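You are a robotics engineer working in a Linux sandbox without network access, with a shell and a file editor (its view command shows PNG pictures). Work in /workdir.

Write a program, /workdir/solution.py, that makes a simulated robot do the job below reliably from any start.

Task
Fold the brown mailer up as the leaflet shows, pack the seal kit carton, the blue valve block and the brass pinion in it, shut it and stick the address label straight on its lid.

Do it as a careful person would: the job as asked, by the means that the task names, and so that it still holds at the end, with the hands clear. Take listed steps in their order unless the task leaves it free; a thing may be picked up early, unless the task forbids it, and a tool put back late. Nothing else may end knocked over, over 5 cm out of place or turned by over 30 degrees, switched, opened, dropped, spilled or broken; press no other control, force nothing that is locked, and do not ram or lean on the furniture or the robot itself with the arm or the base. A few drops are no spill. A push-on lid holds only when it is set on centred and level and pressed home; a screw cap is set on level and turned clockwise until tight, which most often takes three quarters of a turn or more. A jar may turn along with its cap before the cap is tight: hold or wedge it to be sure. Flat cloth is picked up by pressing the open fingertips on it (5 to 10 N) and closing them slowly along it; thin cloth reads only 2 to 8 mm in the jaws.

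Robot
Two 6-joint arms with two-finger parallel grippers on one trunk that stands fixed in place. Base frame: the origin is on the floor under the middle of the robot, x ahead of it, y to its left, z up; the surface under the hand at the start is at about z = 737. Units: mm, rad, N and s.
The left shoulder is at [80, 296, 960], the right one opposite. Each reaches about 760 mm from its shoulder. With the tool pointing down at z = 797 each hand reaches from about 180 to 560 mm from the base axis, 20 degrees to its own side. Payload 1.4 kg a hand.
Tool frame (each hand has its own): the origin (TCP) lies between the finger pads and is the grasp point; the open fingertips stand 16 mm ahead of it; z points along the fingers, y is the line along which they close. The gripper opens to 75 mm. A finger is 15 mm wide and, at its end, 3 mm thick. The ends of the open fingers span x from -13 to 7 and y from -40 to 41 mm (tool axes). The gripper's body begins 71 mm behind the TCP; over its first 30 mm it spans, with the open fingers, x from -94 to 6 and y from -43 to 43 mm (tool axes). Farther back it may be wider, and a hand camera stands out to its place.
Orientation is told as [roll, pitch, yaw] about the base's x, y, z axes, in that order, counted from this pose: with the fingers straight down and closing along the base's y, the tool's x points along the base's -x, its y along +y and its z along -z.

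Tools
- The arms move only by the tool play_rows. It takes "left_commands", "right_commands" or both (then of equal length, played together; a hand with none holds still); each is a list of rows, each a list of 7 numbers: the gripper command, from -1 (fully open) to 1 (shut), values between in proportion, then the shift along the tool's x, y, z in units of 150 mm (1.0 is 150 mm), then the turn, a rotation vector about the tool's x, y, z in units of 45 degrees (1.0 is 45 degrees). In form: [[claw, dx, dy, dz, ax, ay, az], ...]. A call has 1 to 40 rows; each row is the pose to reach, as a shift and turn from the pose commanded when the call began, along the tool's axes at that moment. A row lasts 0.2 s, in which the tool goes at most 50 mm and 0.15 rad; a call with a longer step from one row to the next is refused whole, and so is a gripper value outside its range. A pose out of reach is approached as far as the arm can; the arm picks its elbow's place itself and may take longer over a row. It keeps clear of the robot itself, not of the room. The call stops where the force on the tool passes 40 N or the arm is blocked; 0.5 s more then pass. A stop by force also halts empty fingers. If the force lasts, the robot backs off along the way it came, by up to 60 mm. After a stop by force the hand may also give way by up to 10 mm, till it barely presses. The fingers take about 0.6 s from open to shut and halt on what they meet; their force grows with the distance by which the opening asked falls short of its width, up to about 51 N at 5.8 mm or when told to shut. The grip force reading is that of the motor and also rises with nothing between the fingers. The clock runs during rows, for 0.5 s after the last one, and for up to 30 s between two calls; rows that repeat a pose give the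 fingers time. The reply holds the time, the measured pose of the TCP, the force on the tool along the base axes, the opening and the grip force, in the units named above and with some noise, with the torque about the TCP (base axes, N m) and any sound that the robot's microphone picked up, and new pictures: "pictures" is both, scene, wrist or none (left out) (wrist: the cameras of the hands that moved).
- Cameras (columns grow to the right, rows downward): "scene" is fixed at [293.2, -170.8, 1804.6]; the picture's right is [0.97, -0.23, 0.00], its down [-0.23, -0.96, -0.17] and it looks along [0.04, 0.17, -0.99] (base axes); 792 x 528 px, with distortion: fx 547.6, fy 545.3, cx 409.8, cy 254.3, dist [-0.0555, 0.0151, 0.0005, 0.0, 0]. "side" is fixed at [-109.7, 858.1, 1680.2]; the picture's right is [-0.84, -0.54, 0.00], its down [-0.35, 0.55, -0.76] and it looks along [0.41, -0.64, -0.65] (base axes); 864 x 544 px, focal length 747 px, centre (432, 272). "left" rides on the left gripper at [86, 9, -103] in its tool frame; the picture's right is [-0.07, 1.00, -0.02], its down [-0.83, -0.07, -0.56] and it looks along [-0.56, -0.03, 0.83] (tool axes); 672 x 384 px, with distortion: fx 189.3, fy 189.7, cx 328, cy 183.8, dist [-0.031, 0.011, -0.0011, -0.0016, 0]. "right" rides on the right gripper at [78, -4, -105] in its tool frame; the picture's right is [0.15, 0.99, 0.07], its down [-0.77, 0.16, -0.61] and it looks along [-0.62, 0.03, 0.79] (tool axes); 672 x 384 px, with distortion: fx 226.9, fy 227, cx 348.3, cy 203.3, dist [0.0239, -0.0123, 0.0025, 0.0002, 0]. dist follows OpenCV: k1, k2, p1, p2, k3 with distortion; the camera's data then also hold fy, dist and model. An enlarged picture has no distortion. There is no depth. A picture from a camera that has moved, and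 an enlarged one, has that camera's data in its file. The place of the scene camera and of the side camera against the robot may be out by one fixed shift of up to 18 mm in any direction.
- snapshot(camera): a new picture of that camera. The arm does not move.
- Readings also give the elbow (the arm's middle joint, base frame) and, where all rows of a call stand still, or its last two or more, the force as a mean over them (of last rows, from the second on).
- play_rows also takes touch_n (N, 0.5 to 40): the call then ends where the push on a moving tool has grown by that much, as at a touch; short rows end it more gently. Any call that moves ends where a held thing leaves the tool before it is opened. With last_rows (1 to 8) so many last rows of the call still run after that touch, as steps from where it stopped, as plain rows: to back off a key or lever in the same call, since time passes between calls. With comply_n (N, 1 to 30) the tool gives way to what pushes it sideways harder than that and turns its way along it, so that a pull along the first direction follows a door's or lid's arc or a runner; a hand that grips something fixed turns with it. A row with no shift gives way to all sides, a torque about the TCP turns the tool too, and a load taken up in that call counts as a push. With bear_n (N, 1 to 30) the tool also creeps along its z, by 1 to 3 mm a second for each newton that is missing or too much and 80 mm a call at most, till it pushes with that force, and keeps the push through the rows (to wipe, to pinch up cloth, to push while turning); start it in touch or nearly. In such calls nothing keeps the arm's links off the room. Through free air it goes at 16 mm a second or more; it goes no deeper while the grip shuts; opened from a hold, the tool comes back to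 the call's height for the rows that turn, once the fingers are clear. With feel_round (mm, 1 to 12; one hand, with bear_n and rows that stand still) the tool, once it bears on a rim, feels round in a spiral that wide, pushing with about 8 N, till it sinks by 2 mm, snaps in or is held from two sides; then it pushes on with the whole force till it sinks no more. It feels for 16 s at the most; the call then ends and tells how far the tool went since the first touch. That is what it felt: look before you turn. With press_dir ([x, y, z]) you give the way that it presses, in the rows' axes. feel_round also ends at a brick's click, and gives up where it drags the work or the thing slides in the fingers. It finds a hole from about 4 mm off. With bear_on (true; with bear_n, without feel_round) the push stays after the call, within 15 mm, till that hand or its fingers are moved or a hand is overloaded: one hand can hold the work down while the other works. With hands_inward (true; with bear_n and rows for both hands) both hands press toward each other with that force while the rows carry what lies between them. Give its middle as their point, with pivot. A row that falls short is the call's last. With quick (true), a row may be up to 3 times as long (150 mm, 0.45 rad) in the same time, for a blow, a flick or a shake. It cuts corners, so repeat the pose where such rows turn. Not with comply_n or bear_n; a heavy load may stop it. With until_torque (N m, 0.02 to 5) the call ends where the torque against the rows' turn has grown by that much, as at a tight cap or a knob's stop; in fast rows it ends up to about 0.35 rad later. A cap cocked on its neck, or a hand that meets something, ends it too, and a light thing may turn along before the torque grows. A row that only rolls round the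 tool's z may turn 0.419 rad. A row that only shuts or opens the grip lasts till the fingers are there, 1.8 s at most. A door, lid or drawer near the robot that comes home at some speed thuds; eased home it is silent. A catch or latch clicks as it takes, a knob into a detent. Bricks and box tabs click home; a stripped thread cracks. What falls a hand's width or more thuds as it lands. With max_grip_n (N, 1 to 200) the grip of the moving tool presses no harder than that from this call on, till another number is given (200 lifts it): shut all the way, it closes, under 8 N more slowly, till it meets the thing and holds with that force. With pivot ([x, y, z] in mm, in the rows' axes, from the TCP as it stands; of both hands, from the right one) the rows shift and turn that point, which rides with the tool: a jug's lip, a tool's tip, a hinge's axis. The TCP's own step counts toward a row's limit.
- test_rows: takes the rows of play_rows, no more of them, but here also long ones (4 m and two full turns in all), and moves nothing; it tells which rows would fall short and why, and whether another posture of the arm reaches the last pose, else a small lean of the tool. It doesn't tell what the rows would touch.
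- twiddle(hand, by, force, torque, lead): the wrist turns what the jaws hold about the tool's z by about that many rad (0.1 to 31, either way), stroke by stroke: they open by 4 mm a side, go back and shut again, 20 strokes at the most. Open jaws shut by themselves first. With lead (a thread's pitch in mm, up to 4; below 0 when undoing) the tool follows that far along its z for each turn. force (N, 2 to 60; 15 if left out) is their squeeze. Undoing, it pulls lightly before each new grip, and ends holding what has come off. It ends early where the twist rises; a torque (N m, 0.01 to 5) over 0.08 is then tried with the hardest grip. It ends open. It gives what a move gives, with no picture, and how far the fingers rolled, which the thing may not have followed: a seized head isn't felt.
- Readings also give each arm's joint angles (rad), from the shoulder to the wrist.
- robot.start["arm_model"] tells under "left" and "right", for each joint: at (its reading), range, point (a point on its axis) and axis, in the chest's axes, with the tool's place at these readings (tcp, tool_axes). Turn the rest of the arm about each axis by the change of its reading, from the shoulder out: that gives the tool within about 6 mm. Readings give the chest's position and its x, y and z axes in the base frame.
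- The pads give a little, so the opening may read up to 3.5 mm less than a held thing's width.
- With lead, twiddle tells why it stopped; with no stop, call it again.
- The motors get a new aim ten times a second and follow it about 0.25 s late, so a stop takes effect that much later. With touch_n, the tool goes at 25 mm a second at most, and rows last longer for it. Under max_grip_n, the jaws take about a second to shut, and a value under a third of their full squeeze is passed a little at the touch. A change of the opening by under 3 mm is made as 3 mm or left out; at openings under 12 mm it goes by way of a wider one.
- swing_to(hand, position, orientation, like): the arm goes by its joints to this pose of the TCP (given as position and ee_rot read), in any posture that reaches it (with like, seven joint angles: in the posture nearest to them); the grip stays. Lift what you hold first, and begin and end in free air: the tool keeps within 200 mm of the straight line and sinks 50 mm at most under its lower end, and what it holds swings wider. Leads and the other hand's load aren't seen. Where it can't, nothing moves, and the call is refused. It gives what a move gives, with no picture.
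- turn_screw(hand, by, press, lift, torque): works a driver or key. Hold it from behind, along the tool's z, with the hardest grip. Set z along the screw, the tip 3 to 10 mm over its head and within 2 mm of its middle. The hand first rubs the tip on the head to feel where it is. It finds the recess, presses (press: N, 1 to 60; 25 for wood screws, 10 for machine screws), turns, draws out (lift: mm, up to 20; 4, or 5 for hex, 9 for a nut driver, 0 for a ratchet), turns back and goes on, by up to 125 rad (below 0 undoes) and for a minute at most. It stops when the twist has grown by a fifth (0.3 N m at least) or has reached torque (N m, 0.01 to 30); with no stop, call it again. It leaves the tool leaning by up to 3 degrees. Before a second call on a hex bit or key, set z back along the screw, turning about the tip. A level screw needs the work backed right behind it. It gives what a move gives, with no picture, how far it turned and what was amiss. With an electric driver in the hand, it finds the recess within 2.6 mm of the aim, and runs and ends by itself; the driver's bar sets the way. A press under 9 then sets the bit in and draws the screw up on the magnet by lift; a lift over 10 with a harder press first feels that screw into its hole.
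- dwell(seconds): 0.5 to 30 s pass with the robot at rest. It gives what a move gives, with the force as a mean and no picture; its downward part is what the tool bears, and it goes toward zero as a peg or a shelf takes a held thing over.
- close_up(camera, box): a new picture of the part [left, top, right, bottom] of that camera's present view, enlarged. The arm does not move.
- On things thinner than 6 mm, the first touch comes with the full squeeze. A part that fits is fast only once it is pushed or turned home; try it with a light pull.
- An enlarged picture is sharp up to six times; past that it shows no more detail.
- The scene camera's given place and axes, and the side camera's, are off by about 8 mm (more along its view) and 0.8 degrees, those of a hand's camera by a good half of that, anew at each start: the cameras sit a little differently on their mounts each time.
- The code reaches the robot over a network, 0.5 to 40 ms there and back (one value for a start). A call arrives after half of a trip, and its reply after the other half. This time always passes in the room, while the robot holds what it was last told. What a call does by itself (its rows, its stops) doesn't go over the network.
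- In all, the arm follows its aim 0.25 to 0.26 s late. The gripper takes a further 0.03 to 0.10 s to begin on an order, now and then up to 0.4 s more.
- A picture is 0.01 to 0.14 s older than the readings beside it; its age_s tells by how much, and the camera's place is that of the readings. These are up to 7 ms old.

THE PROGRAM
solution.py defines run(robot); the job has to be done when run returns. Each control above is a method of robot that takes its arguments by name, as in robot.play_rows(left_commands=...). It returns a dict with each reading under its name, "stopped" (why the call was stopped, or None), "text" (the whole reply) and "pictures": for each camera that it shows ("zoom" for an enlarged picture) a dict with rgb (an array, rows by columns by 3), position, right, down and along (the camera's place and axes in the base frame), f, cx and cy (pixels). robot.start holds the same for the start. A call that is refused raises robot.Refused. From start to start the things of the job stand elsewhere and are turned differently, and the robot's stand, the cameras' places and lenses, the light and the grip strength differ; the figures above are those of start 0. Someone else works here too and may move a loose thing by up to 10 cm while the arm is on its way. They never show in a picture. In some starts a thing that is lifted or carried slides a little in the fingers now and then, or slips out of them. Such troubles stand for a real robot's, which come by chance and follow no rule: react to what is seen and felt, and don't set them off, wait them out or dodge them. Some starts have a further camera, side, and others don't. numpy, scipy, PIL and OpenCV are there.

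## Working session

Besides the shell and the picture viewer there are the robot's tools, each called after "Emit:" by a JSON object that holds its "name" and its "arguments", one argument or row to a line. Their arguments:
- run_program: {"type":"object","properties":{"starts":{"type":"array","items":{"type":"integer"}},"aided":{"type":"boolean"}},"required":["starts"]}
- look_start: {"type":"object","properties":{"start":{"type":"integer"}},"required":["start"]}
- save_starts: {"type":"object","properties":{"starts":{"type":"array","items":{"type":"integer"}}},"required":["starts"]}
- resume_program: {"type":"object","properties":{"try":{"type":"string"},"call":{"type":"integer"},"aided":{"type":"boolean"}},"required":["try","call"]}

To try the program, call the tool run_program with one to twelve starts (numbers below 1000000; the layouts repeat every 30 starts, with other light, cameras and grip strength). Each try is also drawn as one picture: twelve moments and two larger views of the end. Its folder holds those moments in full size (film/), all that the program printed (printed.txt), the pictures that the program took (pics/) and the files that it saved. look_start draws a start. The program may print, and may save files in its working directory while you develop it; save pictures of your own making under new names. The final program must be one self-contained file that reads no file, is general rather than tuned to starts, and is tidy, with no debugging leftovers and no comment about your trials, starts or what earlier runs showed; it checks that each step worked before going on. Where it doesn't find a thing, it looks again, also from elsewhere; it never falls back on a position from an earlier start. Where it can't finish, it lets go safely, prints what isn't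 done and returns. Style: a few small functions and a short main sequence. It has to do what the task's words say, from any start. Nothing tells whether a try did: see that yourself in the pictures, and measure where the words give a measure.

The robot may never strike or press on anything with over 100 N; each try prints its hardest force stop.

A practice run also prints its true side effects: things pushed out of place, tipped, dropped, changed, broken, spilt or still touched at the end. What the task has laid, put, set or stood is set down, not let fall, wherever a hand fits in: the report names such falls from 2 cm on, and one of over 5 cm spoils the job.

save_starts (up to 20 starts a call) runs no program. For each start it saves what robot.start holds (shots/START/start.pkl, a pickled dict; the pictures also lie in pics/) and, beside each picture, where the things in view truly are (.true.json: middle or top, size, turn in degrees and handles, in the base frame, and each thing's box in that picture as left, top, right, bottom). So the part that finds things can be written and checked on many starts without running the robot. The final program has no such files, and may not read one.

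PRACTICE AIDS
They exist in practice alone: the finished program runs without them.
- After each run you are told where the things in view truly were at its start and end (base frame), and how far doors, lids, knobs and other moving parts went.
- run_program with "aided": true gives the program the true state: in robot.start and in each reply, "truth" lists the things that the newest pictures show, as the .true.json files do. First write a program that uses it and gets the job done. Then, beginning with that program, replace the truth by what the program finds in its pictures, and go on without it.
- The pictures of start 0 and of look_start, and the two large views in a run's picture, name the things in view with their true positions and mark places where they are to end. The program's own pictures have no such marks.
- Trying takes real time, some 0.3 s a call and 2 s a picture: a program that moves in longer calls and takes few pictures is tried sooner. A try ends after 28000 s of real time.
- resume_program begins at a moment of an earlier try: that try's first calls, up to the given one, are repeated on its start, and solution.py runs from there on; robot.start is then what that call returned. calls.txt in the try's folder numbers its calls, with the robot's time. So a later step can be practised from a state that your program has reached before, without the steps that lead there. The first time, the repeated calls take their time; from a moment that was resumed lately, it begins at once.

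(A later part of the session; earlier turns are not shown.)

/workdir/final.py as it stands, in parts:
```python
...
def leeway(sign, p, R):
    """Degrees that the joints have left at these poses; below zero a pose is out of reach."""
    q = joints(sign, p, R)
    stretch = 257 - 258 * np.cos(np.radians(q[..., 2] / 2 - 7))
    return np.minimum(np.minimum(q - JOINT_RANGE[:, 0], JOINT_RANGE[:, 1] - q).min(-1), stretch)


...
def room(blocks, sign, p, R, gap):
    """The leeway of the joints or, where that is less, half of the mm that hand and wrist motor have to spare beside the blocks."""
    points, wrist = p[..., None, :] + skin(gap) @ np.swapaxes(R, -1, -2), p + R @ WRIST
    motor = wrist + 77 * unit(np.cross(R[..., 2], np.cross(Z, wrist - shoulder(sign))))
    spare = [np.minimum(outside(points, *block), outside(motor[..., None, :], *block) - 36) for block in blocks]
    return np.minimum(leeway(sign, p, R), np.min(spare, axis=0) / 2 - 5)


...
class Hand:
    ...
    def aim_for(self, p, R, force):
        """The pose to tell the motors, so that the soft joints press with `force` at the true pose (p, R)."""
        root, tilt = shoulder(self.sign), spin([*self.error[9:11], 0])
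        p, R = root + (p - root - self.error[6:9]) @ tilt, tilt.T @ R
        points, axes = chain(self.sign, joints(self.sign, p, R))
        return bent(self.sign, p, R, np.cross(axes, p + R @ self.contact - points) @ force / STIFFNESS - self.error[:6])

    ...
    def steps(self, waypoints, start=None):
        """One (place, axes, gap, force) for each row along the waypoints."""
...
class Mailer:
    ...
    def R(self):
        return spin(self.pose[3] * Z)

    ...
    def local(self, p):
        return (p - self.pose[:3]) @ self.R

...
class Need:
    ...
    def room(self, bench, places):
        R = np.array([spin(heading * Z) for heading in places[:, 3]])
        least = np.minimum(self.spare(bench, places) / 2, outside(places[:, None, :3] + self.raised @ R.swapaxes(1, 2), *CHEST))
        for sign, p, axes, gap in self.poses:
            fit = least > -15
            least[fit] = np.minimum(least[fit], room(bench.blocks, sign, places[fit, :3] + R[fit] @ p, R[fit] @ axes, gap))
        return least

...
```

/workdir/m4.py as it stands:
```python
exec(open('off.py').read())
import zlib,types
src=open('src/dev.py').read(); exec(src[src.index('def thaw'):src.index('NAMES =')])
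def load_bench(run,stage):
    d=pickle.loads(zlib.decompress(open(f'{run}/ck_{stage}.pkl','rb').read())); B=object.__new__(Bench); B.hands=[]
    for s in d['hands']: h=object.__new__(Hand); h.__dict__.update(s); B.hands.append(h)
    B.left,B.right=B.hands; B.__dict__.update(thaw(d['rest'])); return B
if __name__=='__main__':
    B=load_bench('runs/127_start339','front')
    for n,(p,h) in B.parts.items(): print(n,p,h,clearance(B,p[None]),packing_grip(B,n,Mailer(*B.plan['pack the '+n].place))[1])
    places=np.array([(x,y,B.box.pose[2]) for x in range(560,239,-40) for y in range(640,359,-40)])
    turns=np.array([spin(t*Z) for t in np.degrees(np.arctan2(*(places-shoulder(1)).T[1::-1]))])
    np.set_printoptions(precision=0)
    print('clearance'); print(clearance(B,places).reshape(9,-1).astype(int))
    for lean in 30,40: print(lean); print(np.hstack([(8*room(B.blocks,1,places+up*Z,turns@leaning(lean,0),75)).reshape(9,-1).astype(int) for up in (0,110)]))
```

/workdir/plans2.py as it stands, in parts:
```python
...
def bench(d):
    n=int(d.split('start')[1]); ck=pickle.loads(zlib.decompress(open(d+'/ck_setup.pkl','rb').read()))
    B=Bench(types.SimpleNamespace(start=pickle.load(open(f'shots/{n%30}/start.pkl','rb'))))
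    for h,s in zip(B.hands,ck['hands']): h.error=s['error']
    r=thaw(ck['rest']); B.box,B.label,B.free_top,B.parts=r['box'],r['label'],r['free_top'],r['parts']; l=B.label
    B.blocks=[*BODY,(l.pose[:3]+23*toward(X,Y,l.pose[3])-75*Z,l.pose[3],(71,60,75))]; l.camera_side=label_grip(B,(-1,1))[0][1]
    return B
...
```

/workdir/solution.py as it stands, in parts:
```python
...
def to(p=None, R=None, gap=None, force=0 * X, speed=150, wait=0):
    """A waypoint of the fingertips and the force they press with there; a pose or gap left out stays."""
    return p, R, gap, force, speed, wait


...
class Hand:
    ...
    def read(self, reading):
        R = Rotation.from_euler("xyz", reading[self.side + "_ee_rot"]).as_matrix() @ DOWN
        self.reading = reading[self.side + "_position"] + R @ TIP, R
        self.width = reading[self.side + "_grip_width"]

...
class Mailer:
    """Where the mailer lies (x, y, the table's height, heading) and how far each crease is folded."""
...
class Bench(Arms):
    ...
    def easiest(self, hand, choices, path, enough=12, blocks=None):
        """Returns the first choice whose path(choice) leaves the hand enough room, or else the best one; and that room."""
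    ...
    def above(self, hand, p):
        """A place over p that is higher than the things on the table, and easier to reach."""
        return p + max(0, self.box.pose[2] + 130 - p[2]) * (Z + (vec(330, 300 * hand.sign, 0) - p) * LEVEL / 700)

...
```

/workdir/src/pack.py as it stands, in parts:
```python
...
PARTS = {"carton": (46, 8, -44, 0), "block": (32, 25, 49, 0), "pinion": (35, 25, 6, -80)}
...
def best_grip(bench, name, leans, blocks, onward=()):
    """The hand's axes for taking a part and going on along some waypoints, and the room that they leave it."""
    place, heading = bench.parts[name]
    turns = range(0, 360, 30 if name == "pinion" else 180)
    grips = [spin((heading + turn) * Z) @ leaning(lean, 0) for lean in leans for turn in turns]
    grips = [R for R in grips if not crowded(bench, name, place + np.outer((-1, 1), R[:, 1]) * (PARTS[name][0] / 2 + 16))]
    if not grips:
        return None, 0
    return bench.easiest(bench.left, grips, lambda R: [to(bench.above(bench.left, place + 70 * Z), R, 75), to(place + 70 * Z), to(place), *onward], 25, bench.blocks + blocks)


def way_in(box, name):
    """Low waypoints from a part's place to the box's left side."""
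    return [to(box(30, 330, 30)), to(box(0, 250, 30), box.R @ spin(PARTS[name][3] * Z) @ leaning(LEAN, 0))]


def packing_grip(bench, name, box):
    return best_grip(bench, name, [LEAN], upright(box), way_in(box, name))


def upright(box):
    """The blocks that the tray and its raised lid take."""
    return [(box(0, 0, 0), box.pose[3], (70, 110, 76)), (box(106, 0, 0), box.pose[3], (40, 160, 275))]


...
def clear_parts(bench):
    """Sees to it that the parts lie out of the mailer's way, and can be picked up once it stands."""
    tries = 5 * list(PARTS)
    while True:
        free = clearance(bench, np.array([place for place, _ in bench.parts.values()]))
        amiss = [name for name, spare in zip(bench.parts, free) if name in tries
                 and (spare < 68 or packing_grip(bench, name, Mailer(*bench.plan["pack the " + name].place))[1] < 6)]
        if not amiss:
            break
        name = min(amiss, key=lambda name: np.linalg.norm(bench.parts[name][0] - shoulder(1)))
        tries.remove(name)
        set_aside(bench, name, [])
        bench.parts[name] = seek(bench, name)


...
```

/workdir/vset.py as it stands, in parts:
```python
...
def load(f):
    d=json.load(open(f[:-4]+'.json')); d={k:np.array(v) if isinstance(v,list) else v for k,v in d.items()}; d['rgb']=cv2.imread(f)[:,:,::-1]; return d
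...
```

```bash
cd /workdir && cat > m6.py <<'E'
__name__='x'; exec(open('m4.py').read())
res={}
for f in sorted(glob.glob('runs/1[012]*/ck_front.pkl')):
    try: B=load_bench(os.path.dirname(f),'front')
    except Exception: continue
    for n in PARTS: res[f.split('/')[1],n]=packing_grip(B,n,Mailer(*B.plan['pack the '+n].place))
pickle.dump(res,open(sys.argv[1],'wb'))
E
grep -q "to(gap=PARTS" src/pack.py || { python3 m6.py g_old.pkl; python3 - <<'E'
s=open('/workdir/src/pack.py').read()
old='''    return bench.easiest(bench.left, grips, lambda R: [to(bench.above(bench.left, place + 70 * Z), R, 75), to(place + 70 * Z), to(place), *onward], 25, bench.blocks + blocks)
'''
new='''    path = to(place + 70 * Z), to(place), to(gap=PARTS[name][0]), *onward
    return bench.easiest(bench.left, grips, lambda R: [to(bench.above(bench.left, place + 70 * Z), R, 75), *path], 25, bench.blocks + blocks)
'''
assert s.count(old)==1; open('/workdir/src/pack.py','w').write(s.replace(old,new))
E
}; python3 m6.py g_new.pkl; python3 - <<'E'
import pickle,numpy as np
A,B=(pickle.load(open(f'/workdir/g_{k}.pkl','rb')) for k in('old','new'))
print(len(A),'under 6: old',sum(v[1]<6 for v in A.values()),'new',sum(v[1]<6 for v in B.values()))
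print(sorted((round(float(v[1]),1),k) for k,v in B.items())[:6])
print('other grip:',[(k,round(float(A[k][1]),1),round(float(B[k][1]),1)) for k in A if A[k][0] is not None and not np.allclose(A[k][0],B[k][0])])
E
./mkfinal; diff solution.py old/solution_125_final.py
```

```text
135 under 6: old 13 new 1
[(-2.4, ('102_start240', 'block')), (7.0, ('124_start367', 'carton')), (7.9, ('124_start386', 'block')), (7.9, ('124_start386', 'carton')), (8.7, ('107_start218', 'carton')), (9.0, ('107_start226', 'carton'))]
other grip: [(('102_start234', 'pinion'), 22.8, 21.2), (('102_start240', 'pinion'), 24.0, 22.3), (('102_start241', 'pinion'), 24.0, 22.3), (('102_start242', 'pinion'), 24.0, 22.3), (('102_start244', 'pinion'), 23.1, 21.6), (('102_start251', 'pinion'), 22.9, 21.4), (('102_start269', 'pinion'), 24.0, 22.3), (('107_start226', 'pinion'), 24.0, 22.3), (('107_start252', 'pinion'), 23.9, 22.2), (('107_start253', 'pinion'), 22.0, 20.3), (('107_start255', 'pinion'), 24.0, 22.2), (('107_start260', 'pinion'), 24.0, 22.3), (('112_start255', 'pinion'), 24.0, 22.3), (('112_start285', 'pinion'), 23.8, 21.9), (('117_start320', 'pinion'), 24.0, 22.3), (('120_start320', 'pinion'), 24.0, 22.3), (('124_start365', 'pinion'), 23.3, 21.7), (('124_start371', 'pinion'), 23.3, 21.7), (('124_start374', 'pinion'), 24.0, 22.3), (('124_start383', 'pinion'), 23.8, 22.2), (('124_start386', 'pinion'), 22.5, 21.1), (('124_start391', 'pinion'), 24.0, 22.3), (('124_start392', 'pinion'), 24.0, 22.3)]
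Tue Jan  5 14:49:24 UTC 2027
1713 lines; longest 153
1284,1285c1284
<     path = to(place + 70 * Z), to(place), to(gap=PARTS[name][0]), *onward
<     return bench.easiest(bench.left, grips, lambda R: [to(bench.above(bench.left, place + 70 * Z), R, 75), *path], 25, bench.blocks + blocks)
---
>     return bench.easiest(bench.left, grips, lambda R: [to(bench.above(bench.left, place + 70 * Z), R, 75), to(place + 70 * Z), to(place), *onward], 25, bench.blocks + blocks)
```

```bash
cd /workdir && cat > m7.py <<'E'
__name__='x'; exec(open('m4.py').read())
for r,n in ('124_start386','block'),('124_start367','carton'),('107_start218','carton'),('107_start226','carton'),('127_start339','carton'),('124_start392','pinion'):
    B=load_bench('runs/'+r,'front'); box=Mailer(*B.plan['pack the '+n].place); R,s=packing_grip(B,n,box); place=B.parts[n][0]
    w=[to(B.above(B.left,place+70*Z),R,75),to(place+70*Z),to(place),to(gap=PARTS[n][0]),*way_in(box,n)]
    st=B.left.steps(w,w[0][:4])
    T=np.array([np.min([[leeway(1,*q)]+[room([b],1,*q,g) for b in B.blocks+upright(box)] for q in ((p,A),B.left.aim_for(p,A,f))],0) for p,A,g,f in st])
    i=T.min(1).argmin(); print(r,n,box.pose,'step',i,'of',len(st),box.local(st[i][0]),T[i],'last',T[-1].min().round(1))
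A,C=(pickle.load(open(f'g_{k}.pkl','rb')) for k in('old','new'))
hd=lambda R: int(np.degrees(np.arctan2(-R[0,1],R[1,1])))
print('old',sorted(hd(A[k][0]) for k in A if k[1]=='pinion')); print('new',sorted(hd(C[k][0]) for k in A if k[1]=='pinion'))
E
python3 m7.py
```

```text
124_start386 block [390.  -20.  739.7   5. ] step 16 of 17 [ -0. 250.  30.] [30.1 20.3 30.1 30.1 30.1 30.1  7.9] last 7.9
124_start367 carton [420.  -20.  735.4  -5. ] step 9 of 23 [ 94.8 340.8   7.5] [44.4 44.4 44.4 44.4 44.4 32.   7. ] last 15.5
107_start218 carton [420.    0.  743.4   0. ] step 13 of 28 [ 47.8 350.3  25. ] [29.6 29.6 29.6 29.6 29.6 29.6  8.7] last 13.0
107_start226 carton [430.  40. 749.   5.] step 14 of 22 [-52.2 400.7  18. ] [33.6  9.  33.6 33.6 33.6 33.6 33.6] last 15.5
127_start339 carton [450.  -20.  739.2  -5. ] step 20 of 21 [  0. 250.  30.] [53.1 53.1 53.1 53.1 53.1 36.3 11.3] last 11.3
124_start392 pinion [430.   20.  745.5   0. ] step 16 of 17 [  0. 250.  30.] [35.1 35.1 35.1 35.1 35.1 35.1 22.3] last 22.3
old [-80, -72, -68, -62, -62, -59, -59, -58, -58, -58, -55, -55, -55, -54, -51, -50, -50, -44, -44, -41, -41, -40, -40, -37, -36, -33, -33, -33, -32, -30, -26, -26, -23, -19, -18, -15, -12, -12, -12, -10, -4, -4, 0, 0, 0]
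new [-80, -68, -68, -62, -59, -58, -55, -51, -46, -44, -41, -41, -32, -26, -23, -19, -18, -12, -12, -12, -10, -10, -4, 0, 0, 0, 4, 4, 4, 9, 18, 20, 24, 25, 25, 25, 25, 29, 29, 32, 32, 36, 40, 46, 58]
```

```bash
cd /workdir && cp old/src_125/pack.py src/pack.py && sed -i 's/Mailer(\*bench.plan\["pack the " + name\].place))\[1\] < 6)/Mailer(*bench.plan["pack the " + name].place))[1] < 4)/' src/pack.py && ./mkfinal && diff solution.py old/solution_125_final.py; cp solution.py old/solution_128_final.py; rm -rf old/src_128; cp -r src old/src_128
```

```text
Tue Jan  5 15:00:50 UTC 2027
1712 lines; longest 174
1412c1412
<                  and (spare < 68 or packing_grip(bench, name, Mailer(*bench.plan["pack the " + name].place))[1] < 4)]
---
>                  and (spare < 68 or packing_grip(bench, name, Mailer(*bench.plan["pack the " + name].place))[1] < 6)]
```

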